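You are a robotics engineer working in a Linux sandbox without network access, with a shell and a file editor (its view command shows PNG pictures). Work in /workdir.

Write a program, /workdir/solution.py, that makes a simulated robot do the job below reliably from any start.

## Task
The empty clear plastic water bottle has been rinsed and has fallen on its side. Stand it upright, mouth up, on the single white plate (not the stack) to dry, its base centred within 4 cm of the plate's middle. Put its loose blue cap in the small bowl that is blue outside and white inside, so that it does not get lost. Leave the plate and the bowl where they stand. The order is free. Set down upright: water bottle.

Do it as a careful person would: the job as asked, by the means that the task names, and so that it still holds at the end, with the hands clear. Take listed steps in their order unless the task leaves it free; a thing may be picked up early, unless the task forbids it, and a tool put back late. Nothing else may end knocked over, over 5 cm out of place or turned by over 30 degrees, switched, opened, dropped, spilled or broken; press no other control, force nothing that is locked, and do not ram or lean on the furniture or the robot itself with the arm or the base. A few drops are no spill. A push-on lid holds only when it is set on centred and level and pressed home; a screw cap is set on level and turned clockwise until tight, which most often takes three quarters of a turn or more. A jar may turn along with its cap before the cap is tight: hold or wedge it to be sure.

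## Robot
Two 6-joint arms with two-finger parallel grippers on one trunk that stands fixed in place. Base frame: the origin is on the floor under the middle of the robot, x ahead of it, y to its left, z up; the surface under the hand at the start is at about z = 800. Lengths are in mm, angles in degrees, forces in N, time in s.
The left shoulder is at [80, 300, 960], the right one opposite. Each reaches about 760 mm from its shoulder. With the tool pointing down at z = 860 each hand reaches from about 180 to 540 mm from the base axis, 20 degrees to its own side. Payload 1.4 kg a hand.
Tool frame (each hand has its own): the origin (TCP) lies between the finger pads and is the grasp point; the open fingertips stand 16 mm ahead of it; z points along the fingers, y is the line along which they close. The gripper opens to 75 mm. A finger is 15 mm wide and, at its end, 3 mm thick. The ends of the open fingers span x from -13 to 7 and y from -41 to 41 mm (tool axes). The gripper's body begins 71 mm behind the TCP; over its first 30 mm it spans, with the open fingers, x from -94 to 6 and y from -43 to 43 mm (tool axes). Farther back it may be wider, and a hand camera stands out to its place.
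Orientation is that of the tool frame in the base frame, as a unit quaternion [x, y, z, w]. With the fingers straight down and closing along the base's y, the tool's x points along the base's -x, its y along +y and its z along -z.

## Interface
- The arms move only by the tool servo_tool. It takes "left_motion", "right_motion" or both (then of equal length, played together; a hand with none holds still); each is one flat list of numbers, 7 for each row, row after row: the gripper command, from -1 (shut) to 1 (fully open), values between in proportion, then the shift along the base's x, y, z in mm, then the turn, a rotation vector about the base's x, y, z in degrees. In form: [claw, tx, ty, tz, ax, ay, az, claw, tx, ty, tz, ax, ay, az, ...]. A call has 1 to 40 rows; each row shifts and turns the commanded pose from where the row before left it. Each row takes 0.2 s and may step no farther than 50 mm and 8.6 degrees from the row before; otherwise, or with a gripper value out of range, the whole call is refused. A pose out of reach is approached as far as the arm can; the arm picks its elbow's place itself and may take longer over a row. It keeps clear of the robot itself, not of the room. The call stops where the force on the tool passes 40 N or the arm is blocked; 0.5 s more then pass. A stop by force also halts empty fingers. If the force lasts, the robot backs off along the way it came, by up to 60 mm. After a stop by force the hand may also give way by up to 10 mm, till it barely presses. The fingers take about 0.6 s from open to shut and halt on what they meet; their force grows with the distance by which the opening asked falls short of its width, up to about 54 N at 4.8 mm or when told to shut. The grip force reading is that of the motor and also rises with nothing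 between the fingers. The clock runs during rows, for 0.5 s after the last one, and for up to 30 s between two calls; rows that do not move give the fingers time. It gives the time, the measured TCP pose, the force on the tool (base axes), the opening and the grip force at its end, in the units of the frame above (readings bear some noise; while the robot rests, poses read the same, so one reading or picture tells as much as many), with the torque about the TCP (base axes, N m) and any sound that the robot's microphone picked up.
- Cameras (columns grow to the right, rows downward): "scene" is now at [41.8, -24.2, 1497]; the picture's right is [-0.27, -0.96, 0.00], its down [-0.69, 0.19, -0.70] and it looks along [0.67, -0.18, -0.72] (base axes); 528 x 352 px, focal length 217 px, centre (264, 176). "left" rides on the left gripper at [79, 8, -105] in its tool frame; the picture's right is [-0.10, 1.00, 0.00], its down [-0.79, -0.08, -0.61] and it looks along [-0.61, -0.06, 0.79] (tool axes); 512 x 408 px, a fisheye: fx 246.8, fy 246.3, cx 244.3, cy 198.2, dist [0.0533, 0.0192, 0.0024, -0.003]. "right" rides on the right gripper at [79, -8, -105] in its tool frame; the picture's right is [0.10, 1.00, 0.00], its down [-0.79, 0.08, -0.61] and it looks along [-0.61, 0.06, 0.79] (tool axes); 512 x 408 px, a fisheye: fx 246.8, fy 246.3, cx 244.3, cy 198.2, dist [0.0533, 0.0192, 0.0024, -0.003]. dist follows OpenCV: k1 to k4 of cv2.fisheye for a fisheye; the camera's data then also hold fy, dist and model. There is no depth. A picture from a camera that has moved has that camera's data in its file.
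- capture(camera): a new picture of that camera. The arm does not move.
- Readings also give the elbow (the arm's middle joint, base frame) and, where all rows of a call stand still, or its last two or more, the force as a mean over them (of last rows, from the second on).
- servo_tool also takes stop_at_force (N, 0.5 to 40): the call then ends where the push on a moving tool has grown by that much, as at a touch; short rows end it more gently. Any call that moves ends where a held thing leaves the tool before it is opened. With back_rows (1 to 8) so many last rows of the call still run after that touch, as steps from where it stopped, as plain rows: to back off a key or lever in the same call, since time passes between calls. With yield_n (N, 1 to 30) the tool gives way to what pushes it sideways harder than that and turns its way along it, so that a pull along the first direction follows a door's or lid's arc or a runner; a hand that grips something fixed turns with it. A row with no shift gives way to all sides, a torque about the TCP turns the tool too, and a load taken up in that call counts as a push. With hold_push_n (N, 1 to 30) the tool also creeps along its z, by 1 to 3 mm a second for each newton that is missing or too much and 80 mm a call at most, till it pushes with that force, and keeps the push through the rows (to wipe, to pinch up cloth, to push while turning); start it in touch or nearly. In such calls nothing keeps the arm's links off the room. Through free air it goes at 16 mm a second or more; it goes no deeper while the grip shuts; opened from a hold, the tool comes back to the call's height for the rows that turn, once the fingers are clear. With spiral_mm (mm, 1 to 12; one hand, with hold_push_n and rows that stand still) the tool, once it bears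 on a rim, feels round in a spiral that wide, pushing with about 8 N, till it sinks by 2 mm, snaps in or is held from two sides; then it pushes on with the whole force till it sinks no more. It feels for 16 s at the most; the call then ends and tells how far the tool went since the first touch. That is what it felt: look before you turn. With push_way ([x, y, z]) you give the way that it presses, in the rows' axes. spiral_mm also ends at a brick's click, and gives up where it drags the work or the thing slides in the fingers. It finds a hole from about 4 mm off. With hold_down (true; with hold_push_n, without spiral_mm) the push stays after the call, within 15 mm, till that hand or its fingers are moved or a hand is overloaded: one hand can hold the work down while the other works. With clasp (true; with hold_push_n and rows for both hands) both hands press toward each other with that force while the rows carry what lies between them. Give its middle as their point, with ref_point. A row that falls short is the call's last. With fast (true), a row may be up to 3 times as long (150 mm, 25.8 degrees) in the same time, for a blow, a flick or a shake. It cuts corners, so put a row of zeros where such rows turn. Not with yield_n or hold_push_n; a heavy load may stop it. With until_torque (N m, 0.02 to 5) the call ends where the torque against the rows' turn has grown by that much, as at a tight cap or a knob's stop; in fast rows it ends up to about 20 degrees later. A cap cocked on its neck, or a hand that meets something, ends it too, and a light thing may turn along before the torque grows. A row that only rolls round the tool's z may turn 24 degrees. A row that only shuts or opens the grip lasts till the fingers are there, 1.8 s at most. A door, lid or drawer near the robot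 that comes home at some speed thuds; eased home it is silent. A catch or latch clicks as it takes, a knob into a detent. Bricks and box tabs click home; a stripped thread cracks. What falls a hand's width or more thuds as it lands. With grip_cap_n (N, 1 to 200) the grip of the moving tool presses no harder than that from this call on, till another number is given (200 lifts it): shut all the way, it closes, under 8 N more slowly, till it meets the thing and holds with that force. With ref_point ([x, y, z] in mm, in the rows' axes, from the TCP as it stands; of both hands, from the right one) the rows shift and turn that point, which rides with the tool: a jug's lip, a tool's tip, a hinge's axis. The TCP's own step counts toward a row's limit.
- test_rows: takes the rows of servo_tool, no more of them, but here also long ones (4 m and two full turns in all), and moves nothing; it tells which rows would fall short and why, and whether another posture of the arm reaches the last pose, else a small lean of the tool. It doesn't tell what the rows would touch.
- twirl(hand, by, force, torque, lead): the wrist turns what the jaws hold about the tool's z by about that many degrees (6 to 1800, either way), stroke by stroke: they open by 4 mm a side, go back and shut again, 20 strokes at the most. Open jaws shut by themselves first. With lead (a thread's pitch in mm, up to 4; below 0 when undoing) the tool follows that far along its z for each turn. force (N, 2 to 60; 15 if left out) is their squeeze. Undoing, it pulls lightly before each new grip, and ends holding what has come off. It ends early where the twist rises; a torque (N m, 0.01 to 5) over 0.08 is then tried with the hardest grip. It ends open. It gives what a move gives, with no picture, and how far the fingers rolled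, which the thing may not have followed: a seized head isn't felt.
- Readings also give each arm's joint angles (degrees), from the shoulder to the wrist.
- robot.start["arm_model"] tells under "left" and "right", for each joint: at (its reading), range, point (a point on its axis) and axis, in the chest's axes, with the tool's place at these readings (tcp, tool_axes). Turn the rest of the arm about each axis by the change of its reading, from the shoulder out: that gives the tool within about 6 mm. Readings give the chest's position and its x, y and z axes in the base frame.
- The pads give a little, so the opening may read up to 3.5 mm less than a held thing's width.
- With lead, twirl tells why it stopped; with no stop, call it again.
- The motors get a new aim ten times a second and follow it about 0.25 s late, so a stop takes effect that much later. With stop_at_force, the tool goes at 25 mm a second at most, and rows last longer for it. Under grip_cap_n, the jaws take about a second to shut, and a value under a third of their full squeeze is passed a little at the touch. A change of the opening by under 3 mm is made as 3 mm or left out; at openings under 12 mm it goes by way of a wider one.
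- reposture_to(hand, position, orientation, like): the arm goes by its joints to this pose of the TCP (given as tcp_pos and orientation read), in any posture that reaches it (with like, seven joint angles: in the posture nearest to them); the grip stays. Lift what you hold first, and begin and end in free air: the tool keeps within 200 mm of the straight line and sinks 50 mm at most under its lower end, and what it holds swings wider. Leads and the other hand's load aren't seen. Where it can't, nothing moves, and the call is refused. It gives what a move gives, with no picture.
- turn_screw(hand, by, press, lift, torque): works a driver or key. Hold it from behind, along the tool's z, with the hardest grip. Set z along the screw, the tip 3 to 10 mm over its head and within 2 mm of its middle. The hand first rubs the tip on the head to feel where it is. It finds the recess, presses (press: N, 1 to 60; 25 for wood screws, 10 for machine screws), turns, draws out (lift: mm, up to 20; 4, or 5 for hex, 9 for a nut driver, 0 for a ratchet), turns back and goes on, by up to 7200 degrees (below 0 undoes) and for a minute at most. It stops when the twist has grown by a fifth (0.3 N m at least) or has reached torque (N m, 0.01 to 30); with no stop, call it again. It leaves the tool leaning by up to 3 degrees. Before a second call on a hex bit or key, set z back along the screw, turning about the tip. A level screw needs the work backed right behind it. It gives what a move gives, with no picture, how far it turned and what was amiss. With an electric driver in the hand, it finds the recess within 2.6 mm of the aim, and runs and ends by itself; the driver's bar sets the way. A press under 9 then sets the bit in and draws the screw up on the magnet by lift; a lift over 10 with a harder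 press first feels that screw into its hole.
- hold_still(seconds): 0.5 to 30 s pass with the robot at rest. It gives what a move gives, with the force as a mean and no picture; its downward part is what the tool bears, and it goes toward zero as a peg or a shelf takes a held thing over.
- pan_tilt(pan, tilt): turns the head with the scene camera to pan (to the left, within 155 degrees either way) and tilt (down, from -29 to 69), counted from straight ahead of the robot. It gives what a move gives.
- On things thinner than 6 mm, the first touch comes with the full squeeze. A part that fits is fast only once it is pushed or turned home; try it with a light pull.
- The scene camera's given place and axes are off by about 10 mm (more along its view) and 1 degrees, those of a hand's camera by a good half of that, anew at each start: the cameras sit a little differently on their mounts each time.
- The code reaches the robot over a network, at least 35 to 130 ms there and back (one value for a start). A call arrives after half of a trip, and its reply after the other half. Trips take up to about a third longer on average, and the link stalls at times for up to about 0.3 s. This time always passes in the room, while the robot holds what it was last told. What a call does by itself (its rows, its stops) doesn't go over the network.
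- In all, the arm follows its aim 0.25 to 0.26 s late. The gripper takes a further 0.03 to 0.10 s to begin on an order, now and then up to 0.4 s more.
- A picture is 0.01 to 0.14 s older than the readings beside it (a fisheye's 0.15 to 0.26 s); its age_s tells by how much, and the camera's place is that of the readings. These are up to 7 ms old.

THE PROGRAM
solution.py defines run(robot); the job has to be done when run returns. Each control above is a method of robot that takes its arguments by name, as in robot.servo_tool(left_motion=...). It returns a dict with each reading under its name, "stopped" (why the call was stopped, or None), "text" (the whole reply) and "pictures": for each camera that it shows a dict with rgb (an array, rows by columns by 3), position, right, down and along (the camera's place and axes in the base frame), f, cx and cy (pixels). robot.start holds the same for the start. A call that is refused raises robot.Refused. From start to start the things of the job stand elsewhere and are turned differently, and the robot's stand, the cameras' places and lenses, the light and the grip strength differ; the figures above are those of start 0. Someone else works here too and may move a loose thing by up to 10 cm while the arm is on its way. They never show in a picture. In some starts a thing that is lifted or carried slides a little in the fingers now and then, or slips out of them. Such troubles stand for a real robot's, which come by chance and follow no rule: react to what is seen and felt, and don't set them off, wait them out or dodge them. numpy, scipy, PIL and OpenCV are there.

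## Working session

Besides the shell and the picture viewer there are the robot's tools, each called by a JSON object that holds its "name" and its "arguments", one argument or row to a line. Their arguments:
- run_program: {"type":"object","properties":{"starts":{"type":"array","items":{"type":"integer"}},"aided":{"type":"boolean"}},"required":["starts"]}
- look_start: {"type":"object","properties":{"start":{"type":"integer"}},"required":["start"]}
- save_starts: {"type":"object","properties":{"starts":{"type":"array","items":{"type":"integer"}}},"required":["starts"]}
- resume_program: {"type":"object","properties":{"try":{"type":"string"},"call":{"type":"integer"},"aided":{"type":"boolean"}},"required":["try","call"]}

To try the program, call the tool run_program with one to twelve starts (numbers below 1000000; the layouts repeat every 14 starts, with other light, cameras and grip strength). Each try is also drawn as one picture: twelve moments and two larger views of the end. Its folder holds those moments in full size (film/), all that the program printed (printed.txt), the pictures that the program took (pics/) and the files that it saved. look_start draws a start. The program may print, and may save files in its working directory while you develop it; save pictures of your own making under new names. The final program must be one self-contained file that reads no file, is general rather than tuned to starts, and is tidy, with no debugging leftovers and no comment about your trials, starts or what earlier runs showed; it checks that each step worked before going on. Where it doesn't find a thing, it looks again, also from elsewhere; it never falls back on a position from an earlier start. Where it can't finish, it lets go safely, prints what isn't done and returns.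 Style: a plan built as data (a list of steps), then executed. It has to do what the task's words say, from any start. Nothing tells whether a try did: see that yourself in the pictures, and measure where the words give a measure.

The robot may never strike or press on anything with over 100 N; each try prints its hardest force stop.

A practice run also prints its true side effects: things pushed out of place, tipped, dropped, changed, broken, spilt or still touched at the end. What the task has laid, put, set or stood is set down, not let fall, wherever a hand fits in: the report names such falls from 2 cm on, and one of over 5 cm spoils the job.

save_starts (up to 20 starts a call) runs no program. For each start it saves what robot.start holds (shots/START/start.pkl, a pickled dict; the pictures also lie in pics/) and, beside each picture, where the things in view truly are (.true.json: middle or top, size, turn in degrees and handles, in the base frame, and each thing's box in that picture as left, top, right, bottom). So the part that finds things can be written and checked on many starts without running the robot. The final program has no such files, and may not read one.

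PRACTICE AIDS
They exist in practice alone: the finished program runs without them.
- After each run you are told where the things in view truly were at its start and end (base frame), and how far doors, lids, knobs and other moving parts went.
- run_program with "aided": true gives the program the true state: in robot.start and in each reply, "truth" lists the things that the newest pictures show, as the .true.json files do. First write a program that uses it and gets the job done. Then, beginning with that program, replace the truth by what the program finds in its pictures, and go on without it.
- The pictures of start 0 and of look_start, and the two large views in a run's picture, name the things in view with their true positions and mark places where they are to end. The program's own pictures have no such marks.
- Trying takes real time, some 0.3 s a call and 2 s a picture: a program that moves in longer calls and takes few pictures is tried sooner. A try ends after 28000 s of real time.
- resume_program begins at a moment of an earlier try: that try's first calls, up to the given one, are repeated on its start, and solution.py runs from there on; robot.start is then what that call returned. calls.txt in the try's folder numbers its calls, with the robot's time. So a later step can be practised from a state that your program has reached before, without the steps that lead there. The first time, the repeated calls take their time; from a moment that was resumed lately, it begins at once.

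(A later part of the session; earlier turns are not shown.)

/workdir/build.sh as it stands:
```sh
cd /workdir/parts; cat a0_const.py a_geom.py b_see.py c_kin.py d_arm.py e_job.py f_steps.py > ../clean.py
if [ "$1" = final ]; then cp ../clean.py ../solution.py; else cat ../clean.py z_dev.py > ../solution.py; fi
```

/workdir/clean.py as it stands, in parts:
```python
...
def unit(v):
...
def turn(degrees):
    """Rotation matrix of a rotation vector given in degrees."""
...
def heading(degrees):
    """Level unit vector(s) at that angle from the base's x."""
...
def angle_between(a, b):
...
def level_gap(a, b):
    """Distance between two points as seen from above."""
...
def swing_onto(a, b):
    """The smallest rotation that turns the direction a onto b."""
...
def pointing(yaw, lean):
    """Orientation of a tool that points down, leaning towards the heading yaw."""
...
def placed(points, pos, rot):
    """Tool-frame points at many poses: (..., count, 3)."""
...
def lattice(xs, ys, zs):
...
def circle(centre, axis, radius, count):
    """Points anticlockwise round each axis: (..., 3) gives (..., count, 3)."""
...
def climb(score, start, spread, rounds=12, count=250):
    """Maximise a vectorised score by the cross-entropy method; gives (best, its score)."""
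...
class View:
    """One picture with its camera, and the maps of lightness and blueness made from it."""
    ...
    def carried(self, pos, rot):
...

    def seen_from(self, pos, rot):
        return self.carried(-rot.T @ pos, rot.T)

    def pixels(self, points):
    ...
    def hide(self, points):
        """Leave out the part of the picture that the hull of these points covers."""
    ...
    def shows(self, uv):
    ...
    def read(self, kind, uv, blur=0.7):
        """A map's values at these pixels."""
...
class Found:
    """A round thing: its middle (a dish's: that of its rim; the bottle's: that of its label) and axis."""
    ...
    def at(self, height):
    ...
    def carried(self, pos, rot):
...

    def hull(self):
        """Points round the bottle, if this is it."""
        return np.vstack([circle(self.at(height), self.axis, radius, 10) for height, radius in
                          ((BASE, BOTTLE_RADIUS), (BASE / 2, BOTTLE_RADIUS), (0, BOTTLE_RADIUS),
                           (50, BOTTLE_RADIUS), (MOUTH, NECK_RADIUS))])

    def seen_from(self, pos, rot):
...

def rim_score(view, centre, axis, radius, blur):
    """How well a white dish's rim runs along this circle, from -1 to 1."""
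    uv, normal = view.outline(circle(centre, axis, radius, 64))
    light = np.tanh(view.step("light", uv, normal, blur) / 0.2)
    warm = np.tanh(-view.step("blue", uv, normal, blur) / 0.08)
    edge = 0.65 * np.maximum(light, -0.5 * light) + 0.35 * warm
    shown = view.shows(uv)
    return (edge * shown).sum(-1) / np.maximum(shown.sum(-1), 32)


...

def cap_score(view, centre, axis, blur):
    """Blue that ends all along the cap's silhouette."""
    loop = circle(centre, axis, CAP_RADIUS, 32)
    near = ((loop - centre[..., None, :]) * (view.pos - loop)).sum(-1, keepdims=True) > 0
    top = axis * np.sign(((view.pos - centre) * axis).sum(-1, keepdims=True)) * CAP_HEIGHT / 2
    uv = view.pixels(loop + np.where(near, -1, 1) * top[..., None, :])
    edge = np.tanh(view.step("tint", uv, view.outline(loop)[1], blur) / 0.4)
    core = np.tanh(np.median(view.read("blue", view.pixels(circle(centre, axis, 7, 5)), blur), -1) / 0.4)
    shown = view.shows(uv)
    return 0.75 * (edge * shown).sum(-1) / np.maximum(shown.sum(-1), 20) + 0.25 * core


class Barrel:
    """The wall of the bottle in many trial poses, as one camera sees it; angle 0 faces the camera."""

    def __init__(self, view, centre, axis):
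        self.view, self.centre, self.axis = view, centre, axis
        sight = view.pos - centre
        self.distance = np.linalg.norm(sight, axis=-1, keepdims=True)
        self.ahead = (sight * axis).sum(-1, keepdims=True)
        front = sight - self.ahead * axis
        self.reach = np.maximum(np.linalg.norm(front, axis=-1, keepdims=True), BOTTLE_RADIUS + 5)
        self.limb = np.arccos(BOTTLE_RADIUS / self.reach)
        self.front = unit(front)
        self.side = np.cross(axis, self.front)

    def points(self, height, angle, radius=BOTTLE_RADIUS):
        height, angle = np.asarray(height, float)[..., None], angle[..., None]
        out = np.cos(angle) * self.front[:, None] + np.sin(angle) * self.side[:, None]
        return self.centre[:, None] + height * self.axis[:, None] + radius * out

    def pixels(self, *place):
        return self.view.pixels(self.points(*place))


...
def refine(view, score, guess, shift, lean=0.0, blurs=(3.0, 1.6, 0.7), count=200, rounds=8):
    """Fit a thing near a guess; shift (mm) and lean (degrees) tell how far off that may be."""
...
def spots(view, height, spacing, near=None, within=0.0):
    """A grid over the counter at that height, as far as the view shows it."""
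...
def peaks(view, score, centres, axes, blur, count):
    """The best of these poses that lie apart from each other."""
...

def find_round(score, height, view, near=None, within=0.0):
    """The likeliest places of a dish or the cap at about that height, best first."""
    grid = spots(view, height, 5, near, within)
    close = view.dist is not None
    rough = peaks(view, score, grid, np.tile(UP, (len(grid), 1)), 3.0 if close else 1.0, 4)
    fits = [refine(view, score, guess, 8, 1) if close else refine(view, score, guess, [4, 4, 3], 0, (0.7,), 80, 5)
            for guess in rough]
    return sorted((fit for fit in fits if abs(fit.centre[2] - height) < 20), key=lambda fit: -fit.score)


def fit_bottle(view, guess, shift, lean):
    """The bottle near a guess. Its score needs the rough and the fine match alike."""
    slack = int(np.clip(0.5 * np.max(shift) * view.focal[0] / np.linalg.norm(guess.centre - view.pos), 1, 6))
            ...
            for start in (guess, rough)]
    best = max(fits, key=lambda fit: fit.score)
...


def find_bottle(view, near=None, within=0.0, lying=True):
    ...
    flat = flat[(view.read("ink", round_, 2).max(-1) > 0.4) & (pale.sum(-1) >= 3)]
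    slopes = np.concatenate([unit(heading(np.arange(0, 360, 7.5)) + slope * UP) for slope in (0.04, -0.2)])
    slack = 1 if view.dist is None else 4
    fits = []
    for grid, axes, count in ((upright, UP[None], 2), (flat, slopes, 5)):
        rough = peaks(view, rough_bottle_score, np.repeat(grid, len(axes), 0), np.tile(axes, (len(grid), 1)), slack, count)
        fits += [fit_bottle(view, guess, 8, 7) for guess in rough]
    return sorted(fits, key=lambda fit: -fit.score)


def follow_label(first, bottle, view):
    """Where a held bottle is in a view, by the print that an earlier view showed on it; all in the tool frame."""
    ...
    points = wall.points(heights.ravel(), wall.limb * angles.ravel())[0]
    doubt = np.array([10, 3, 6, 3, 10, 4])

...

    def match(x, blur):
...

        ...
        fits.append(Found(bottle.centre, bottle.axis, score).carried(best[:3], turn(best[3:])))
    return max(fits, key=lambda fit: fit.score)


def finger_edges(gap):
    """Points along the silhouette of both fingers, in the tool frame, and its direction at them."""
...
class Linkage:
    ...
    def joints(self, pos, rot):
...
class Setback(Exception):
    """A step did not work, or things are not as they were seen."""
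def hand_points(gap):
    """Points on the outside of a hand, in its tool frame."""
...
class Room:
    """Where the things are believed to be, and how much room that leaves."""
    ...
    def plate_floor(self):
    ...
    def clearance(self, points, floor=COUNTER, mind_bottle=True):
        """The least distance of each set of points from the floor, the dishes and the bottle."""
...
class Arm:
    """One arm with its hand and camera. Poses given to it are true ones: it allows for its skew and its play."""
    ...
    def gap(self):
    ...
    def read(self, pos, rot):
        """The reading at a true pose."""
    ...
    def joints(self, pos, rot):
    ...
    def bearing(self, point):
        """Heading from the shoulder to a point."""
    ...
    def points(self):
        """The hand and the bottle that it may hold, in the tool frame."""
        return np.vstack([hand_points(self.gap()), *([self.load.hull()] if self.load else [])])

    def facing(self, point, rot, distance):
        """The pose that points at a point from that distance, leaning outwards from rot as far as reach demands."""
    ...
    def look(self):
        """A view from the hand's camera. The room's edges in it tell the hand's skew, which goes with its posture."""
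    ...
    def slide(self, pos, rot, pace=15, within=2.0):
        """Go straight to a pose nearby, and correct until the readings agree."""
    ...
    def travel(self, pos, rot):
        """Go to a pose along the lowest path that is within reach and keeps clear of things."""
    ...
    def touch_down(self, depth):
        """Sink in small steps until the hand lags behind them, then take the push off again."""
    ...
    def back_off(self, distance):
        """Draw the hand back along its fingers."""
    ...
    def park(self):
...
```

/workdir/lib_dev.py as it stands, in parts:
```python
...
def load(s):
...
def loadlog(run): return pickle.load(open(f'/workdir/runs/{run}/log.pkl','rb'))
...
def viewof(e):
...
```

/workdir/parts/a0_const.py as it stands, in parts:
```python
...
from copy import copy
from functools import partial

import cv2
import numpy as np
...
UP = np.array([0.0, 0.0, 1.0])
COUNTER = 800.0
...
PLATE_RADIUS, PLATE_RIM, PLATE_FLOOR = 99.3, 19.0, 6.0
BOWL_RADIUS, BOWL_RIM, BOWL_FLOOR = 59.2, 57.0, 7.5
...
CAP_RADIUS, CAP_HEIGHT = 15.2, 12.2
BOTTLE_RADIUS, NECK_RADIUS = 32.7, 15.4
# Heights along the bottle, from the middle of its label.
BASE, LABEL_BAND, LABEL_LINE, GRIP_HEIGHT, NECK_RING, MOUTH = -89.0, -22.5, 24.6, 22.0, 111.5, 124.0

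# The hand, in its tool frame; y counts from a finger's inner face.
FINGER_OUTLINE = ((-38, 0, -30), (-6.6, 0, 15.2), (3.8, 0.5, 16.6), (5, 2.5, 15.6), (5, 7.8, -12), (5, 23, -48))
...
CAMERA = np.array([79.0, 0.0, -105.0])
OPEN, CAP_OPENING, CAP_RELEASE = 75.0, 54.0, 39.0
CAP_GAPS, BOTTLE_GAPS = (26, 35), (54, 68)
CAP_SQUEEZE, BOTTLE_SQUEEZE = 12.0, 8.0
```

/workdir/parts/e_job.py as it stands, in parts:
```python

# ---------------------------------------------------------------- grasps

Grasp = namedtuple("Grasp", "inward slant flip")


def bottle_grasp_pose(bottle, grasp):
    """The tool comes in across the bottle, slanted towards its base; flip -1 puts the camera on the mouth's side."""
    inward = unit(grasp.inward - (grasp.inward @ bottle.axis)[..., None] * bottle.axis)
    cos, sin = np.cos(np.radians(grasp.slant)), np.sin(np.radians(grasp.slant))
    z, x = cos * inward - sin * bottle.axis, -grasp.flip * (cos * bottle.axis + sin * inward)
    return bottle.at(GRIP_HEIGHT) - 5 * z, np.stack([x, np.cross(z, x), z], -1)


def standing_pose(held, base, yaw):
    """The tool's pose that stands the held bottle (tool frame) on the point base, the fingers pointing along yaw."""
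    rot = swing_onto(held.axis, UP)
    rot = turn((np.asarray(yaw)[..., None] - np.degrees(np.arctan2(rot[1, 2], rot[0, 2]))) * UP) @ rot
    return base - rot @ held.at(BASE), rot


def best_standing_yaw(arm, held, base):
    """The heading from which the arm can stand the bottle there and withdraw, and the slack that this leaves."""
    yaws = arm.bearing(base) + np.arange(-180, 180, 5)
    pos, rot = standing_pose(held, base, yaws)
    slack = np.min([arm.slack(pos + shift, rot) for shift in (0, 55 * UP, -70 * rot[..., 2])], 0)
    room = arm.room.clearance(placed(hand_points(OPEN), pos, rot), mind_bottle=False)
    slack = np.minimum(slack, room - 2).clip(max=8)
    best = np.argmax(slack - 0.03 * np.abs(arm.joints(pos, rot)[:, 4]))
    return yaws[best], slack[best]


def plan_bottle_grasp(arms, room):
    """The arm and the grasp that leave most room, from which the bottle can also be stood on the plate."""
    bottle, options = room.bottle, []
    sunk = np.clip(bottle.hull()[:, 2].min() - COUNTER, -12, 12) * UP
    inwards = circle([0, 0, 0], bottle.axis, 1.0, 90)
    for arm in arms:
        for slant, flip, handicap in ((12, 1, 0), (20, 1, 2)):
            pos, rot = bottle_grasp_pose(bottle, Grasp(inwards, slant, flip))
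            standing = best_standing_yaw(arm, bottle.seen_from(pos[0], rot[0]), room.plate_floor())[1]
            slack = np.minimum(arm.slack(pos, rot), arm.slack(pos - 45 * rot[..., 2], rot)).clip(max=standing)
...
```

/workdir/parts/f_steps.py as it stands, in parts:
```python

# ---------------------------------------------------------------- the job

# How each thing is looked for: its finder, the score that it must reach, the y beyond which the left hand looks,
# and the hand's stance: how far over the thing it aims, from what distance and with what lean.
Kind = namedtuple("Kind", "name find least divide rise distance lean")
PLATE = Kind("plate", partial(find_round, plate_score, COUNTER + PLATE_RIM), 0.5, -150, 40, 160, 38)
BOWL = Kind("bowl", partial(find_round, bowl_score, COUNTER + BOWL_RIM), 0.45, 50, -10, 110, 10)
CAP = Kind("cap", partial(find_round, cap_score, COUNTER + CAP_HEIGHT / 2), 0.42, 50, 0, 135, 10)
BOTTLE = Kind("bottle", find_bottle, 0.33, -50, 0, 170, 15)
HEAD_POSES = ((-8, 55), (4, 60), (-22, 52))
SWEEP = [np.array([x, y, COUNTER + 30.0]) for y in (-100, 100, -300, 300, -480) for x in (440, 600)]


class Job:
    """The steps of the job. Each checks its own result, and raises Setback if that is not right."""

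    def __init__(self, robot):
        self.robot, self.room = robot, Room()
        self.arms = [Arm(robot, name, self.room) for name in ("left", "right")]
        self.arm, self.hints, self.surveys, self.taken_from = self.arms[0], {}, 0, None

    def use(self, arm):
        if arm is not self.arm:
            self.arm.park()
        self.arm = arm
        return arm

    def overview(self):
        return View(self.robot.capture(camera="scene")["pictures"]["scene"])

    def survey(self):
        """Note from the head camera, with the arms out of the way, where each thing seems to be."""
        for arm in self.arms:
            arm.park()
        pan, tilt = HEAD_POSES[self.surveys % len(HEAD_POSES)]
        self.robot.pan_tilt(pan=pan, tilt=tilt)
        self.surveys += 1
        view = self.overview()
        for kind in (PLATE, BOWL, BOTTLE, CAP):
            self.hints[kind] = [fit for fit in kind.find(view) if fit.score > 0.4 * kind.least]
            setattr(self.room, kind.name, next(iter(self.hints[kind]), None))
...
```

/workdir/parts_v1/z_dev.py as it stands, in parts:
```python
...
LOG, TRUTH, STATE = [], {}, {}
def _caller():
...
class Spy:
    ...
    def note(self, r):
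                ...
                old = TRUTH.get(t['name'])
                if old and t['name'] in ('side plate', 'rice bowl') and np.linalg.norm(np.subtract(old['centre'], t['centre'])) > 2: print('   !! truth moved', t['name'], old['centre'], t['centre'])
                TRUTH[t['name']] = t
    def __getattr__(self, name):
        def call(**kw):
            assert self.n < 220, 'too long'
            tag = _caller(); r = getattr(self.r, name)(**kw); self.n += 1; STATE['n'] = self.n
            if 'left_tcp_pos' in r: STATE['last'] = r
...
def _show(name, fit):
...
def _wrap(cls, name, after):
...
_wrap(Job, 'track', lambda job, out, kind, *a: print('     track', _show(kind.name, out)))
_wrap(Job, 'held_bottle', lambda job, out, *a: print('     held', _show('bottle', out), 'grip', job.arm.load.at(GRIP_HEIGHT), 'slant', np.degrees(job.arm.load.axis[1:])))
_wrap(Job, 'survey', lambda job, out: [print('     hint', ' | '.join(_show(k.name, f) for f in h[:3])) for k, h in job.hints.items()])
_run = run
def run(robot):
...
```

```bash
cd /workdir && python3 - <<'EOF'
def sub(path, old, new, count=1):
    s=open(path).read(); assert s.count(old)>=1,(path,old); open(path,'w').write(s.replace(old,new,count))
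def between(path, a, b, new):
    s=open(path).read(); i=s.index(a); j=s.index(b,i) if b else len(s); open(path,'w').write(s[:i]+new+s[j:])
f='parts/b_see.py'
between(f,'def cap_score','class Barrel','''def cap_score(view, centre, axis, blur):
    """A blue patch that is bluer or darker than its ground all along the cap's silhouette."""
    loop = circle(centre, axis, CAP_RADIUS, 32)
    near = ((loop - centre[..., None, :]) * (view.pos - loop)).sum(-1, keepdims=True) > 0
    top = axis * np.sign(((view.pos - centre) * axis).sum(-1, keepdims=True)) * CAP_HEIGHT / 2
    uv, normal = view.pixels(loop + np.where(near, -1, 1) * top[..., None, :]), view.outline(loop)[1]
    edge = np.tanh(view.step("tint", uv, normal, blur) / 0.4 + np.maximum(-view.step("light", uv, normal, blur), 0))
    core = np.tanh(view.read("blue", view.pixels(circle(centre, axis, 10, 8)), blur).mean(-1) / 0.32)
    shown = view.shows(uv)
    return (0.15 + 0.85 * (edge * shown).sum(-1) / np.maximum(shown.sum(-1), 20)) * np.maximum(core, 0)


''')
between(f,'    def hull(self):','    def seen_from','')
sub(f,'''def rim_score(''','''def hull(thing, outline):
    """Points round a thing, by its radius at several heights."""
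    return np.vstack([circle(thing.at(height), thing.axis, radius, 12) for height, radius in outline])


def rim_score(''')
between(f,'def find_round','def fit_bottle','''def fit_round(score, view, guess):
    """A dish or the cap near a guess. The head camera is too far off to tell heights."""
    if view.dist is None:
        return refine(view, score, Found(guess.centre), [4, 4, 1], 0, (0.7,), 80, 5)
    return refine(view, score, Found(guess.centre), [7, 7, 3], 1, (2.5, 1.3, 0.8))


def find_round(score, height, view, near=None, within=0.0):
    """The likeliest places of a dish or the cap at about that height, best first."""
    grid = spots(view, height, 5, near, within)
    rough = peaks(view, score, grid, np.tile(UP, (len(grid), 1)), 1.0 if view.dist is None else 3.0, 4)
    fits = [fit_round(score, view, guess) for guess in rough]
    return sorted((fit for fit in fits if abs(fit.centre[2] - height) < 20), key=lambda fit: -fit.score)


''')
sub(f,'def fit_bottle(view, guess, shift, lean):','def fit_bottle(view, guess, shift=8, lean=7):')
sub(f,'fits += [fit_bottle(view, guess, 8, 7) for guess in rough]','fits += [fit_bottle(view, guess) for guess in rough]')
sub(f,'for slope in (0.04, -0.2)]','for slope in (0.24, 0.02, -0.2)]')
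between(f,'    fits = []\n    for spread in (0.25, 1.0):','    return max(fits, key=lambda fit: fit.score)\n\n\ndef finger_edges','''    slides = np.zeros((1200, 6))
    slides[:, [0, 2, 4]] = lattice(np.arange(-20, 40, 3), np.arange(-6, 12, 3), np.arange(-20, 30, 5))
    fits = []
    for best in (np.zeros(6), slides[np.argmax(match(slides, 5))]):
        for blur, spread in ((5, 2.5), (2.5, 1.2), (1.2, 0.5)):
            best, score = climb(lambda x: match(x, blur), best, np.full(6, spread), 6, 160)
        fits.append(Found(bottle.centre, bottle.axis, score).carried(best[:3], turn(best[3:])))
''')
sub(f,'doubt = np.array([10, 3, 6, 3, 10, 4])','doubt = np.array([14, 3, 6, 3, 12, 4])')

f='parts/a0_const.py'
sub(f,'''BASE, LABEL_BAND, LABEL_LINE, GRIP_HEIGHT, NECK_RING, MOUTH = -89.0, -22.5, 24.6, 22.0, 111.5, 124.0
''','''BASE, LABEL_BAND, LABEL_LINE, NECK_RING, MOUTH = -89.0, -22.5, 24.6, 111.5, 124.0
BOTTLE_OUTLINE = (*((height, BOTTLE_RADIUS) for height in (BASE, BASE / 2, 0, 50)), (MOUTH, NECK_RADIUS))
BOWL_OUTLINE = ((0, BOWL_RADIUS + 2), (-30, 48), (-BOWL_RIM, 28))
''')
f='parts/d_arm.py'
sub(f,'[self.load.hull()] if self.load','[hull(self.load, BOTTLE_OUTLINE)] if self.load')

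open('parts/e_job.py','w').write('''

# ---------------------------------------------------------------- grasps

# A grip on the bottle: how far the fingers slant towards the camera's side, at what height they hold,
# on which side the camera is (1: the base's), and how much less it is liked than the first.
Grip = namedtuple("Grip", "slant height side handicap")
STANDING_GRIPS = [Grip(12, 22, 1, 0), Grip(20, 22, 1, 2), Grip(20, 8, 1, 4)]
TURNING_GRIPS = [Grip(slant, 22 * side, side, abs(slant) / 4 + 2 * (side < 0))
                 for slant in (12, 0, -12) for side in (1, -1)]
Grasp = namedtuple("Grasp", "merit margin arm grip inward")


def bottle_grasp_pose(bottle, grip, inward):
    """The tool's pose with the bottle between the fingers, which come in across it along inward."""
    axis = grip.side * bottle.axis
    inward = unit(inward - (inward @ axis)[..., None] * axis)
    cos, sin = np.cos(np.radians(grip.slant)), np.sin(np.radians(grip.slant))
    z, x = cos * inward - sin * axis, -cos * axis - sin * inward
    return bottle.at(grip.height) - 5 * z, np.stack([x, np.cross(z, x), z], -1)


def standing_pose(held, base, yaw):
    """The tool's pose that stands the held bottle (tool frame) on the point base, the fingers pointing along yaw."""
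    rot = swing_onto(held.axis, UP)
    rot = turn((np.asarray(yaw)[..., None] - np.degrees(np.arctan2(rot[1, 2], rot[0, 2]))) * UP) @ rot
    return base - rot @ held.at(BASE), rot


def best_standing_yaw(arm, held):
    """The heading from which the arm can stand the bottle on the plate and withdraw, and the margin that is left."""
    base = arm.room.plate_floor()
    yaws = arm.bearing(base) + np.arange(-180, 180, 5)
    pos, rot = standing_pose(held, base, yaws)
    slack = np.min([arm.slack(pos + shift, rot) for shift in (0, 45 * UP, -70 * rot[..., 2])], 0)
    clear = arm.room.clearance(placed(hand_points(OPEN), pos, rot), mind_bottle=False)
    margin = np.minimum(slack + 4, clear - 2).clip(max=12)
    best = np.argmax(margin - 0.03 * np.abs(arm.joints(pos, rot)[:, 4]))
    return yaws[best], margin[best]


def plan_bottle_grasp(arms, bottle, grips):
    """The grasp that leaves most reach and room. A standing grip must also be fit to stand the bottle up."""
    sunk = np.clip(hull(bottle, BOTTLE_OUTLINE)[:, 2].min() - COUNTER, -6, 6) * UP
    inwards, grasps = circle([0, 0, 0], bottle.axis, 1.0, 90), []
    for arm, grip in product(arms, grips):
        pos, rot = bottle_grasp_pose(bottle, grip, inwards)
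        slack = np.minimum(arm.slack(pos, rot), arm.slack(pos - 45 * rot[..., 2], rot)).clip(max=8) + 4
        if grip in STANDING_GRIPS:
            slack = slack.clip(max=best_standing_yaw(arm, bottle.seen_from(pos[0], rot[0]))[1])
        clear = arm.room.clearance(placed(hand_points(OPEN), pos - sunk, rot), COUNTER - 4, False).clip(max=14)
        margin = np.minimum(slack, clear)
        merit = 2 * margin + slack + clear - 6 * inwards[:, 2] - grip.handicap
        best = np.argmax(merit)
        grasps.append(Grasp(merit[best], margin[best], arm, grip, inwards[best]))
    return max(grasps, key=lambda grasp: grasp.merit)


def plan_laying_pose(arms, grasp):
    """The tool's pose that lays the bottle, held by that grasp, over the plate where a standing grip can take it."""
    options = []
    for yaw in range(0, 360, 15):
        laid = Found(grasp.arm.room.plate_floor() + (BOTTLE_RADIUS + 10) * UP - 15 * heading(yaw), heading(yaw))
        down, up = plan_bottle_grasp([grasp.arm], laid, [grasp.grip]), plan_bottle_grasp(arms, laid, STANDING_GRIPS)
        options.append((min(down.merit, up.merit) + 0.2 * up.merit, bottle_grasp_pose(laid, down.grip, down.inward)))
    return max(options, key=lambda option: option[0])[1]


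def cap_grasp_pose(cap, rot, above):
    """The cap between the ends of the fingers, which stay that far above what it lies on."""
    height = above - CAP_HEIGHT / 2 - (np.array(FINGER_OUTLINE) @ np.swapaxes(rot, -1, -2))[..., 2].min(-1)
    ahead = (2.5 * rot[..., 2, 0] - height) / rot[..., 2, 2]
    return cap.centre + 2.5 * rot[..., 0] - ahead[..., None] * rot[..., 2], rot


def plan_cap_grasp(arms, room):
    """The arm and the orientation that leave most room round the cap, and keep it in the camera's sight."""
    cap, bowl, options = room.cap, room.bowl, []
    angles = np.array(list(product(range(-90, 91, 10), (8, 15, 22, 30, 38))))
    sight = np.array([0, 0, 16]) + np.linspace(0.2, 0.9, 12)[:, None] * CAMERA
    for arm in arms:
        rot = np.array([pointing(arm.bearing(cap.centre) + yaw, lean) for yaw, lean in angles])
        pos = cap_grasp_pose(cap, rot, 2)[0]
        at_bowl = arm.slack(*arm.facing(bowl.at(-30), pointing(arm.bearing(bowl.centre), 15), 0))
        slack = np.minimum(arm.slack(pos, rot), arm.slack(pos + 60 * UP, rot)).clip(max=min(at_bowl + 5, 6))
        clear = room.clearance(placed(hand_points(CAP_OPENING), pos, rot), floor=0).clip(max=15)
        seen = room.clearance(placed(sight, pos, rot), floor=0).clip(max=12)
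        merit = 3 * slack + clear + 0.7 * seen - np.abs(angles - [0, 15]) @ [0.03, 0.2]
        best = np.argmax(merit)
        options.append((merit[best], slack[best], arm, rot[best]))
    _, slack, arm, rot = max(options, key=lambda option: option[0])
    if slack < -4:
        raise Setback("no grasp reaches the cap")
    return arm, rot
''')
sub('parts/a0_const.py','from functools import partial\n','from functools import partial\nfrom itertools import product\n')

open('parts/f_steps.py','w').write('''

# ---------------------------------------------------------------- the job

# How each thing is looked for: its finders, the score that it must reach, the y beyond which the left hand looks,
# and the hand's stance: how far over the thing it aims, from what distance and with what lean.
Kind = namedtuple("Kind", "name find fit least divide rise distance lean")


def round_finders(score, height):
    return partial(find_round, score, COUNTER + height), partial(fit_round, score)


PLATE = Kind("plate", *round_finders(plate_score, PLATE_RIM), 0.5, -150, 40, 160, 38)
BOWL = Kind("bowl", *round_finders(bowl_score, BOWL_RIM), 0.45, 50, -10, 110, 10)
CAP = Kind("cap", *round_finders(cap_score, CAP_HEIGHT / 2), 0.42, 50, 0, 155, 10)
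BOTTLE = Kind("bottle", find_bottle, fit_bottle, 0.33, -50, 0, 170, 15)
HEAD_POSES = ((-8, 55), (4, 60), (-22, 52))
SWEEP = [np.array([x, y, COUNTER + 45.0]) for y in (-100, 100, -300, 300, -480) for x in (440, 600)]


class Job:
    """The steps of the job. Each checks its own result, and raises Setback if that is not right."""

    def __init__(self, robot):
        self.robot, self.room = robot, Room()
        self.arms = [Arm(robot, name, self.room) for name in ("left", "right")]
        self.arm, self.head_poses = self.arms[0], cycle(HEAD_POSES)
        self.hints, self.head_errors = {}, {}
        self.taken_from = self.cap_in_hand = self.label = None

    def use(self, arm):
        if arm is not self.arm:
            self.arm.park()
        self.arm = arm
        return arm

    # Looking

    def overview(self):
        return View(self.robot.capture(camera="scene")["pictures"]["scene"])

    def survey(self):
        """Note from the head camera, with the arms out of the way, where each thing seems to be."""
        for arm in self.arms:
            arm.park()
        pan, tilt = next(self.head_poses)
        self.robot.pan_tilt(pan=pan, tilt=tilt)
        view = self.overview()
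        for kind, outline in ((PLATE, None), (BOWL, BOWL_OUTLINE), (BOTTLE, BOTTLE_OUTLINE), (CAP, None)):
            fits = self.hints[kind] = [fit for fit in kind.find(view) if fit.score > 0.5 * kind.least]
            setattr(self.room, kind.name, fits[0] if fits else None)
            if fits and outline:
                view.hide(hull(fits[0], outline))

    def view_of(self, kind, spot):
        """Bring a hand to where it sees that spot from well above the counter, and look."""
        left, right = self.arms
        arm = self.arm if self.arm.claw == -1 else self.use(left if spot[1] > kind.divide else right)
        stances = [arm.facing(spot + kind.rise * UP, pointing(arm.bearing(spot) + yaw, kind.lean), kind.distance + back)
                   for back in (0, 25, 50, 100) for yaw in (0, -35, 35)]
        arm.travel(*max(stances, key=lambda pose: min(
            self.room.clearance(placed(arm.points(), *pose), COUNTER + 95) - 35, 4 * arm.slack(*pose), 0)))
        return arm.look()

    def sight(self, kind, view, near, within=150):
        """Measure a thing that should be near that point, if this view shows it."""
        if kind is CAP:
            view.hide(hull(self.room.bowl, BOWL_OUTLINE))
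        fits = kind.find(view, near, within)
        if not fits or fits[0].score < kind.least:
            return None
        setattr(self.room, kind.name, fits[0])
        return fits[0]

    def seek(self, kind):
        """Look at a thing with a hand's camera: where it seemed to be, else all over the counter."""
        known, hints = getattr(self.room, kind.name), self.hints[kind]
        for spot in [fit.centre for fit in [known, *hints[1:3]] if fit] + SWEEP:
            for _ in range(3):
                view = self.view_of(kind, spot)
                fit = self.sight(kind, view, spot)
                if not fit:
                    break
                if level_gap(fit.centre, spot) < 50:
                    if hints and level_gap(fit.centre, hints[0].centre) < 45:
                        self.head_errors[kind] = (hints[0].centre - fit.centre) * [1, 1, 0]
                    return view
                spot = fit.centre
        raise Setback(f"the {kind.name} is not to be seen")

    def track(self, kind, view):
        """Measure a thing again from close by."""
        last = getattr(self.room, kind.name)
        fit = kind.fit(view, last)
        if fit.score < kind.least or np.linalg.norm(fit.centre - last.centre) > 25:
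            raise Setback(f"the {kind.name} is no longer where it was")
        setattr(self.room, kind.name, fit)
        return fit

    def check_grip(self, gaps, name):
        if not gaps[0] < self.arm.gap() < gaps[1]:
            raise Setback(f"the {name} is not in the fingers")

    # The cap

    def cap_is_in_bowl(self):
        view, bowl = self.seek(BOWL), self.room.bowl
        cap = refine(view, cap_score, Found(bowl.at(BOWL_FLOOR + CAP_HEIGHT / 2 - BOWL_RIM)), [10, 10, 3], 8)
        return cap.score > CAP.least and level_gap(cap.centre, bowl.centre) < 35

    def find_cap(self):
        view = self.seek(CAP)
        if self.room.plate:
            self.sight(PLATE, view, self.room.plate.centre, 60)

    def grasp_cap(self):
        arm, rot = plan_cap_grasp(self.arms, self.room)
        self.use(arm).grip(CAP_OPENING)
        arm.travel(*cap_grasp_pose(self.room.cap, rot, 65))
        for above in (22, 1.5):
            arm.slide(*cap_grasp_pose(self.track(CAP, arm.look()), rot, above))
        cap = self.track(CAP, arm.look())
        self.taken_from = pos, rot = arm.pose()
        self.cap_in_hand = cap.seen_from(pos, rot).centre * [1, 0, 1]
        arm.grip(0, CAP_SQUEEZE)
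        self.check_grip(CAP_GAPS, "cap")
        arm.slide(*arm.facing(pos + 45 * UP, rot, 0), within=10)
        self.check_grip(CAP_GAPS, "cap")

    def bowl_pose(self, above):
        """The tool's pose that holds the cap that far above the bowl's floor."""
        floor = self.room.bowl.centre + (BOWL_FLOOR - BOWL_RIM) * UP
        rot = self.arm.facing(floor + 90 * UP, pointing(self.arm.bearing(floor), 18), 0)[1]
        return floor + (CAP_HEIGHT / 2 + above) * UP - rot @ self.cap_in_hand, rot

    def carry_cap(self):
        for _ in range(3):
            aim = self.room.bowl.centre
            self.arm.travel(*self.bowl_pose(80))
            self.check_grip(CAP_GAPS, "cap")
            if not self.sight(BOWL, self.arm.look(), aim):
                self.seek(BOWL)
            elif level_gap(self.room.bowl.centre, aim) < 20:
                return
        raise Setback("the bowl is not under the cap")

    def lower_cap(self):
        self.arm.slide(*self.bowl_pose(3))
        self.check_grip(CAP_GAPS, "cap")

    def release_cap(self):
        arm = self.arm
        arm.grip(CAP_RELEASE)
        pos, rot = arm.pose()
        arm.slide(*arm.facing(pos + 75 * UP, rot, 0), within=10)
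        arm.grip(OPEN)

    # The bottle

    def bottle_is_on_plate(self):
        view, plate = self.seek(PLATE), self.room.plate
        fits = find_bottle(view, plate.centre, PLATE_RADIUS, lying=False)
        if not fits or fits[0].score < BOTTLE.least:
            return False
        bottle = self.room.bottle = fits[0]
        return angle_between(bottle.axis, UP) < 7 and level_gap(bottle.at(BASE / 2), plate.centre) < 27

    def find_bottle(self):
        view = self.seek(BOTTLE)
        view.hide(hull(self.room.bottle, BOTTLE_OUTLINE))
        self.sight(PLATE, view, self.room.plate.centre, 60)

    def pick_bottle(self, grips):
        grasp = plan_bottle_grasp(self.arms, self.room.bottle, grips)
        if grasp.margin < -2:
            raise Setback("no grasp reaches the bottle")
        arm = self.use(grasp.arm)
        arm.grip(OPEN)
        arm.travel(*arm.facing(*bottle_grasp_pose(self.room.bottle, grasp.grip, grasp.inward), 105))
        grasp = plan_bottle_grasp([arm], self.track(BOTTLE, arm.look()), [grasp.grip])
        for distance in (52, 0):
            arm.slide(*arm.facing(*bottle_grasp_pose(self.room.bottle, grasp.grip, grasp.inward), distance))
            view = arm.look()
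            self.track(BOTTLE, view)
        self.taken_from = pos, rot = arm.pose()
        held = self.room.bottle.seen_from(pos, rot)
        if np.linalg.norm(held.at(grasp.grip.height) - [0, 0, 5]) > 14:
            raise Setback("the bottle is not between the fingers")
        self.label = view.seen_from(pos, rot), held
        arm.grip(0, BOTTLE_SQUEEZE)
        arm.load, self.room.bottle = Found(held.centre * [1, 0, 1], held.axis * [1, 0, 1]), None
        self.check_grip(BOTTLE_GAPS, "bottle")
        arm.slide(*arm.facing(pos + 50 * UP, rot, 0), within=10)
        self.held_bottle()
        return grasp

    def held_bottle(self):
        """Measure how the bottle sits in the fingers now."""
        self.check_grip(BOTTLE_GAPS, "bottle")
        view, pose = self.arm.look(), self.arm.pose()
        fit = follow_label(*self.label, view.seen_from(*pose))
        if fit.score < 0.3:
            raise Setback("the bottle has shifted in the fingers")
        self.arm.load = fit
        return fit.carried(*pose)

    def bring_bottle_round(self):
        """If no standing grip can take the bottle as it lies, lay it over the plate in a handier direction."""
        if plan_bottle_grasp(self.arms, self.room.bottle, STANDING_GRIPS).margin > 3:
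            return
        grasp = self.pick_bottle(TURNING_GRIPS)
        pos, rot = plan_laying_pose(self.arms, grasp)
        self.arm.travel(*self.arm.facing(pos + 30 * UP, rot, 0))
        self.held_bottle()
        self.arm.touch_down(70)
        self.release_bottle()
        self.find_bottle()

    def grasp_bottle(self):
        self.pick_bottle(STANDING_GRIPS)

    def plate_pose(self, above):
        """The tool's pose that holds the bottle upright that far above the plate's middle."""
        yaw, margin = best_standing_yaw(self.arm, self.arm.load)
        if margin < -2:
            raise Setback("the bottle cannot be stood from this grip")
        return standing_pose(self.arm.load, self.room.plate_floor() + above * UP, yaw)

    def plate_has_stayed(self):
        """The held bottle blocks the hand's camera, so the head's checks the plate, and follows it if it has moved."""
        view, aim = self.overview(), self.room.plate
        view.pos -= np.median(list(self.head_errors.values()) or [np.zeros(3)], 0)
        for points in (hand_points(self.arm.gap()), hull(self.arm.load, BOTTLE_OUTLINE)):
            view.hide(placed(points, *self.arm.pose()))
        plate = max([PLATE.fit(view, aim), *PLATE.find(view, aim.centre, 150)], key=lambda fit: fit.score)
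        if plate.score < 0.42:
            raise Setback("the plate is not under the bottle")
        if level_gap(plate.centre, aim.centre) > 18:
            self.room.plate = plate
        return self.room.plate is aim

    def turn_bottle(self):
        for _ in range(3):
            self.arm.travel(*self.plate_pose(42))
            self.held_bottle()
            if self.plate_has_stayed():
                return
        raise Setback("the plate is not under the bottle")

    def lower_bottle(self):
        for _ in range(4):
            self.arm.slide(*self.plate_pose(22), pace=10, within=4)
            if angle_between(self.held_bottle().axis, UP) < 2.5:
                break
        self.arm.touch_down(60)
        if angle_between(self.held_bottle().axis, UP) > 6:
            raise Setback("the bottle leans")

    def release_bottle(self):
        arm = self.arm
        self.room.bottle, arm.load = arm.load.carried(*arm.pose()), None
        arm.grip(OPEN)
        arm.back_off(70)

    # After a setback

    def holding(self):
        return self.arm.claw == -1 and self.arm.gap() > 8

    def take_back(self):
        """Carry a thing that is still held firmly back to where it was taken."""
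        arm = self.arm
        if self.holding() and (arm.load is None or arm.gap() > BOTTLE_GAPS[0]):
            pos, rot = self.taken_from
            arm.travel(*arm.facing(pos + 45 * UP, rot, 0))
            arm.slide(pos + 20 * UP, rot, within=4)

    def set_down(self):
        if self.holding():
            self.arm.touch_down(140)

    def let_go(self):
        if self.holding():
            self.arm.grip(OPEN if self.arm.load else CAP_RELEASE)
        self.arm.load = None

    def withdraw(self):
        self.arm.back_off(70)

    def open_hand(self):
        self.arm.grip(OPEN)


# ---------------------------------------------------------------- the plan

Errand = namedtuple("Errand", "goal is_done steps")
PLAN = [
    Errand("put the cap in the bowl", Job.cap_is_in_bowl,
           [Job.find_cap, Job.grasp_cap, Job.carry_cap, Job.lower_cap, Job.release_cap]),
    Errand("stand the bottle on the plate", Job.bottle_is_on_plate,
           [Job.find_bottle, Job.bring_bottle_round, Job.grasp_bottle, Job.turn_bottle, Job.lower_bottle,
            Job.release_bottle]),
]
RECOVERY = [Job.take_back, Job.set_down, Job.let_go, Job.withdraw, Job.open_hand]


def carry_out(job, errand, attempts):
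    """Work at an errand until a look shows it done; after a setback, let go and start from a new survey."""
    for _ in range(attempts):
        try:
            if not job.hints:
                job.survey()
            if errand.is_done(job):
                return True
            for step in errand.steps:
                step(job)
            if errand.is_done(job):
                return True
            raise Setback("the result does not look right")
        except (Setback, job.robot.Refused) as setback:
            print(f"Setback while trying to {errand.goal}: {setback}")
            job.hints = {}
            for step in RECOVERY:
                with suppress(Setback, job.robot.Refused):
                    step(job)
    return False


def run(robot):
    job = Job(robot)
    for errand in PLAN:
        carry_out(job, errand, attempts=4)
    undone = [errand.goal for errand in PLAN if not carry_out(job, errand, attempts=2)]
    for arm in job.arms:
        with suppress(Setback, robot.Refused):
            arm.park()
    print(f"Not done: {'; '.join(undone)}" if undone else "Done: the bottle stands on the plate, the cap is in the bowl.")
''')
sub('parts/a0_const.py','import product','import cycle, product')
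f='parts/z_dev.py'
sub(f,"job.arm.load.at(GRIP_HEIGHT)","job.arm.load.at(22)")
sub(f,"_run = run","_wrap(Job, 'plate_has_stayed', lambda job, out: print('     stayed', out, _show('plate', job.room.plate), list(job.head_errors.values())))\n_wrap(Job, 'bottle_is_on_plate', lambda job, out: print('     on plate', out, _show('bottle', job.room.bottle)))\n_pbg = plan_bottle_grasp\ndef plan_bottle_grasp(arms, bottle, grips):\n    g = _pbg(arms, bottle, grips)\n    if sys._getframe(1).f_code.co_name != 'plan_laying_pose': print(f'     grasp {g.arm.name} {tuple(g.grip)} margin {g.margin:.1f} inward {g.inward}')\n    return g\n_run = run")
sub(f,"""if old and t['name'] in ('side plate', 'rice bowl') and np""","""if old and (t['name'] in ('side plate', 'rice bowl') or not STATE.get('shut')) and np""")
sub(f,"""            tag = _caller(); r = getattr""","""            m = kw.get('left_motion') or kw.get('right_motion'); was = STATE.get('claw'); STATE['claw'] = m[0] if m else was; STATE['shut'] = -1 in (was, STATE['claw'])
            tag = _caller(); r = getattr""")
sub(f,"old['centre'])) > 2: print('   !! truth moved', t['name'],","old['centre'])) > 2: print('   !! truth moved', t['name'],") if False else None
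sub(f,"t['centre'])) > 2: print('   !! truth moved',","t['centre'])) > 4: print('   !! truth moved', STATE.get('n'),")
sub(f,"self.n < 220","self.n < 320")
EOF
sh build.sh && cat > /tmp/u.py <<'EOF'
import sys,re,glob,time;sys.path.insert(0,'/workdir')
from lib_dev import *
from clean import *
np.set_printoptions(precision=1,suppress=True,linewidth=200)
rng=np.random.default_rng(1)
for run in sys.argv[1:]:
    L=loadlog(run);looks=[e for e in L if 'view' in e]
    for i,e in enumerate(looks):
        pos,rot=e['pose'];v=viewof(e).seen_from(pos,rot)
        if not e['load']:
            if e['tag'].startswith('grasp_bottle'): ref=(v,fit_bottle(v,Found(**e['room']['bottle']).seen_from(pos,rot),8,6))
            continue
        t=time.time();f=follow_label(*ref,v);t=time.time()-t;out=[]
        for d in ([25,0,0,0],[-15,0,0,0],[10,3,0,15],[5,-3,0,-15]):
            R=turn([0,-d[3],0]);p=-np.array([d[0],0,d[1]]);g=follow_label(ref[0].carried(p,R),ref[1].carried(p,R),v);out.append(f'{g.score:.2f} {np.linalg.norm(g.at(BASE)-f.at(BASE)):.1f}')
        print(run,e['n'],e['tag'][:12],f'{f.score:.2f} grip',f.at(22),'slant',np.degrees(f.axis[1:]),f'{t:.1f}s',out)
EOF
python3 /tmp/u.py 009_start14 009_start22 009_start19; grep -h "held bottle" runs/009_start{14,22,19}/trace.txt | cut -c1-150
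```

```text
009_start14 46 grasp_bottle 0.82 grip [-2.6  0.7  7.3] slant [ -0.5 -14. ] 1.2s ['0.79 0.2', '0.81 0.6', '0.80 0.3', '0.80 0.9']
009_start14 48 turn_bottle 0.57 grip [-2.5  0.6 10.2] slant [  0.1 -11.7] 1.0s ['0.54 3.0', '0.55 2.6', '0.55 8.5', '0.56 2.2']
009_start14 51 lower_bottle 0.57 grip [-4.2  0.4 11. ] slant [  0.5 -14.2] 0.9s ['0.54 1.3', '0.56 8.2', '0.54 3.1', '0.56 8.4']
009_start14 61 lower_bottle 0.58 grip [-4.   0.5 10.6] slant [  0.5 -13.2] 0.9s ['0.56 2.5', '0.57 5.7', '0.55 2.5', '0.58 6.2']
009_start22 73 grasp_bottle 0.89 grip [-1.6  0.9  7.5] slant [ -0.4 -12.7] 1.2s ['0.86 0.3', '0.87 0.4', '0.87 0.2', '0.87 0.1']
009_start22 75 turn_bottle 0.65 grip [-5.  -1.2 10.1] slant [ -0.6 -14.2] 1.0s ['0.62 0.3', '0.63 0.7', '0.63 1.7', '0.62 11.6']
009_start22 78 lower_bottle 0.62 grip [-4.  -1.2  9.5] slant [ -0.5 -13.2] 1.0s ['0.60 1.0', '0.61 0.1', '0.61 2.8', '0.61 2.2']
009_start22 88 lower_bottle 0.63 grip [-4.2 -1.3  9.7] slant [ -0.8 -13.4] 1.1s ['0.60 1.0', '0.61 0.2', '0.61 2.9', '0.60 5.0']
009_start19 46 grasp_bottle 0.76 grip [-2.7 -0.8  7.9] slant [ -0.6 -13. ] 1.1s ['0.74 0.2', '0.75 0.3', '0.75 0.1', '0.75 0.7']
009_start19 48 turn_bottle 0.57 grip [-4.8 -0.9  8.8] slant [  0.  -13.2] 1.0s ['0.55 1.3', '0.55 1.6', '0.55 1.0', '0.55 3.2']
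009_start19 51 lower_bottle 0.57 grip [-5.4 -1.   9.3] slant [  0.1 -13.3] 1.0s ['0.55 0.1', '0.55 0.6', '0.56 2.6', '0.55 3.0']
009_start19 61 lower_bottle 0.58 grip [-4.3 -0.4  8.2] slant [  0.1 -12.2] 1.0s ['0.56 3.0', '0.56 1.0', '0.56 4.6', '0.57 2.4']
     held bottle 0.82 at [531. 137. 890.] err [ 0.7  2.3 -1.5] tilt 86.8/89 hd -91 grip [-2.8  0.7  7.3] slant [ -0.2 -14.5]
     held bottle 0.57 at [487. -25. 969.] err [ 6.5 -2.6 -1.2] tilt 2.7/3 hd -33 grip [-2.4  0.8 10.2] slant [  0.5 -11.6]
     held bottle 0.57 at [487. -22. 937.] err [ 7.1 -2.4 -2.1] tilt 0.7/0 hd 138 grip [-2.6  0.7 10.3] slant [  0.6 -12.5]
     held bottle 0.58 at [488. -24. 910.] err [ 6.4 -2.9 -3.1] tilt 0.7/0 hd 109 grip [-2.9  0.7 10.2] slant [  0.7 -11.7]
     held bottle 0.88 at [539.  93. 903.] err [5.1 5.  0.4] tilt 87.5/89 hd -92 grip [-1.6  0.9  7.4] slant [ -0.4 -12.9]
     held bottle 0.64 at [569. -72. 977.] err [11.7 -2.7  1.6] tilt 2.8/0 hd 163 grip [-4.8 -1.   9.9] slant [ -0.4 -14.2]
     held bottle 0.62 at [567. -71. 940.] err [10.3 -2.   0.6] tilt 0.8/2 hd -54 grip [-3.4 -1.2  9.1] slant [ -0.4 -12.9]
     held bottle 0.62 at [569. -72. 915.] err [11.5 -2.1  2. ] tilt 1.3/1 hd 149 grip [-4.1 -1.1  9.5] slant [ -0.5 -13.8]
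     held bottle 0.76 at [542. 197. 895.] err [ 4.4 -0.5 -4.7] tilt 83.8/85 hd -93 grip [-2.8 -0.7  7.9] slant [ -0.7 -13.2]
     held bottle 0.57 at [548.  52. 965.] err [ 6.5 -4.5  1.6] tilt 2.0/3 hd -29 grip [-4.3 -0.8  9. ] slant [ -0.1 -12.1]
     held bottle 0.57 at [547.  52. 940.] err [ 7.8 -3.2  3.1] tilt 1.2/1 hd 139 grip [-5.3 -1.   9.2] slant [  0.2 -13.3]
     held bottle 0.59 at [548.  52. 916.] err [ 5.7 -3.1  2.9] tilt 0.9/0 hd 171 grip [-3.9 -0.5  8.3] slant [ -0.3 -11.3]
```

```bash
cd /workdir && python3 - <<'EOF'
def sub(path, old, new, count=1):
    s=open(path).read(); assert s.count(old)>=1,(path,old); open(path,'w').write(s.replace(old,new,count))
sub('parts/b_see.py','''        for blur, spread in ((5, 2.5), (2.5, 1.2), (1.2, 0.5)):
            best, score = climb(lambda x: match(x, blur), best, np.full(6, spread), 6, 160)''','''        for blur, spread, rounds in ((5, 2.5, 5), (2.5, 1.5, 7), (1.2, 0.8, 12)):
            best, score = climb(lambda x: match(x, blur), best, np.full(6, spread), rounds, 160)''')
EOF
sh build.sh; python3 /tmp/u.py 009_start14 009_start22
```

```text
009_start14 46 grasp_bottle 0.82 grip [-2.5  0.7  7.4] slant [ -0.3 -13.9] 1.3s ['0.79 0.0', '0.81 0.0', '0.80 0.7', '0.80 0.5']
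009_start14 48 turn_bottle 0.57 grip [-2.2  0.6 10.1] slant [  0.2 -11.4] 1.0s ['0.54 0.4', '0.56 0.2', '0.55 8.4', '0.56 1.5']
009_start14 51 lower_bottle 0.57 grip [-2.2  0.7 10.4] slant [  0.3 -11.8] 1.0s ['0.55 0.2', '0.56 0.2', '0.55 2.0', '0.56 1.3']
009_start14 61 lower_bottle 0.59 grip [-2.4  0.5 10.3] slant [  0.3 -11.1] 1.1s ['0.56 0.2', '0.57 0.2', '0.56 1.3', '0.58 0.9']
009_start22 73 grasp_bottle 0.89 grip [-1.5  0.9  7.5] slant [ -0.4 -12.6] 1.1s ['0.86 0.3', '0.87 0.2', '0.87 0.6', '0.87 0.4']
009_start22 75 turn_bottle 0.65 grip [-4.6 -1.1 10.1] slant [ -0.7 -13.8] 0.9s ['0.63 0.3', '0.63 0.1', '0.64 1.5', '0.63 0.9']
009_start22 78 lower_bottle 0.63 grip [-4.  -1.3  9.6] slant [ -0.6 -13. ] 1.1s ['0.60 0.3', '0.61 0.6', '0.61 1.5', '0.61 1.6']
009_start22 88 lower_bottle 0.63 grip [-4.3 -1.3  9.6] slant [ -0.6 -13.7] 1.1s ['0.60 0.1', '0.61 0.5', '0.61 1.0', '0.61 1.6']
```

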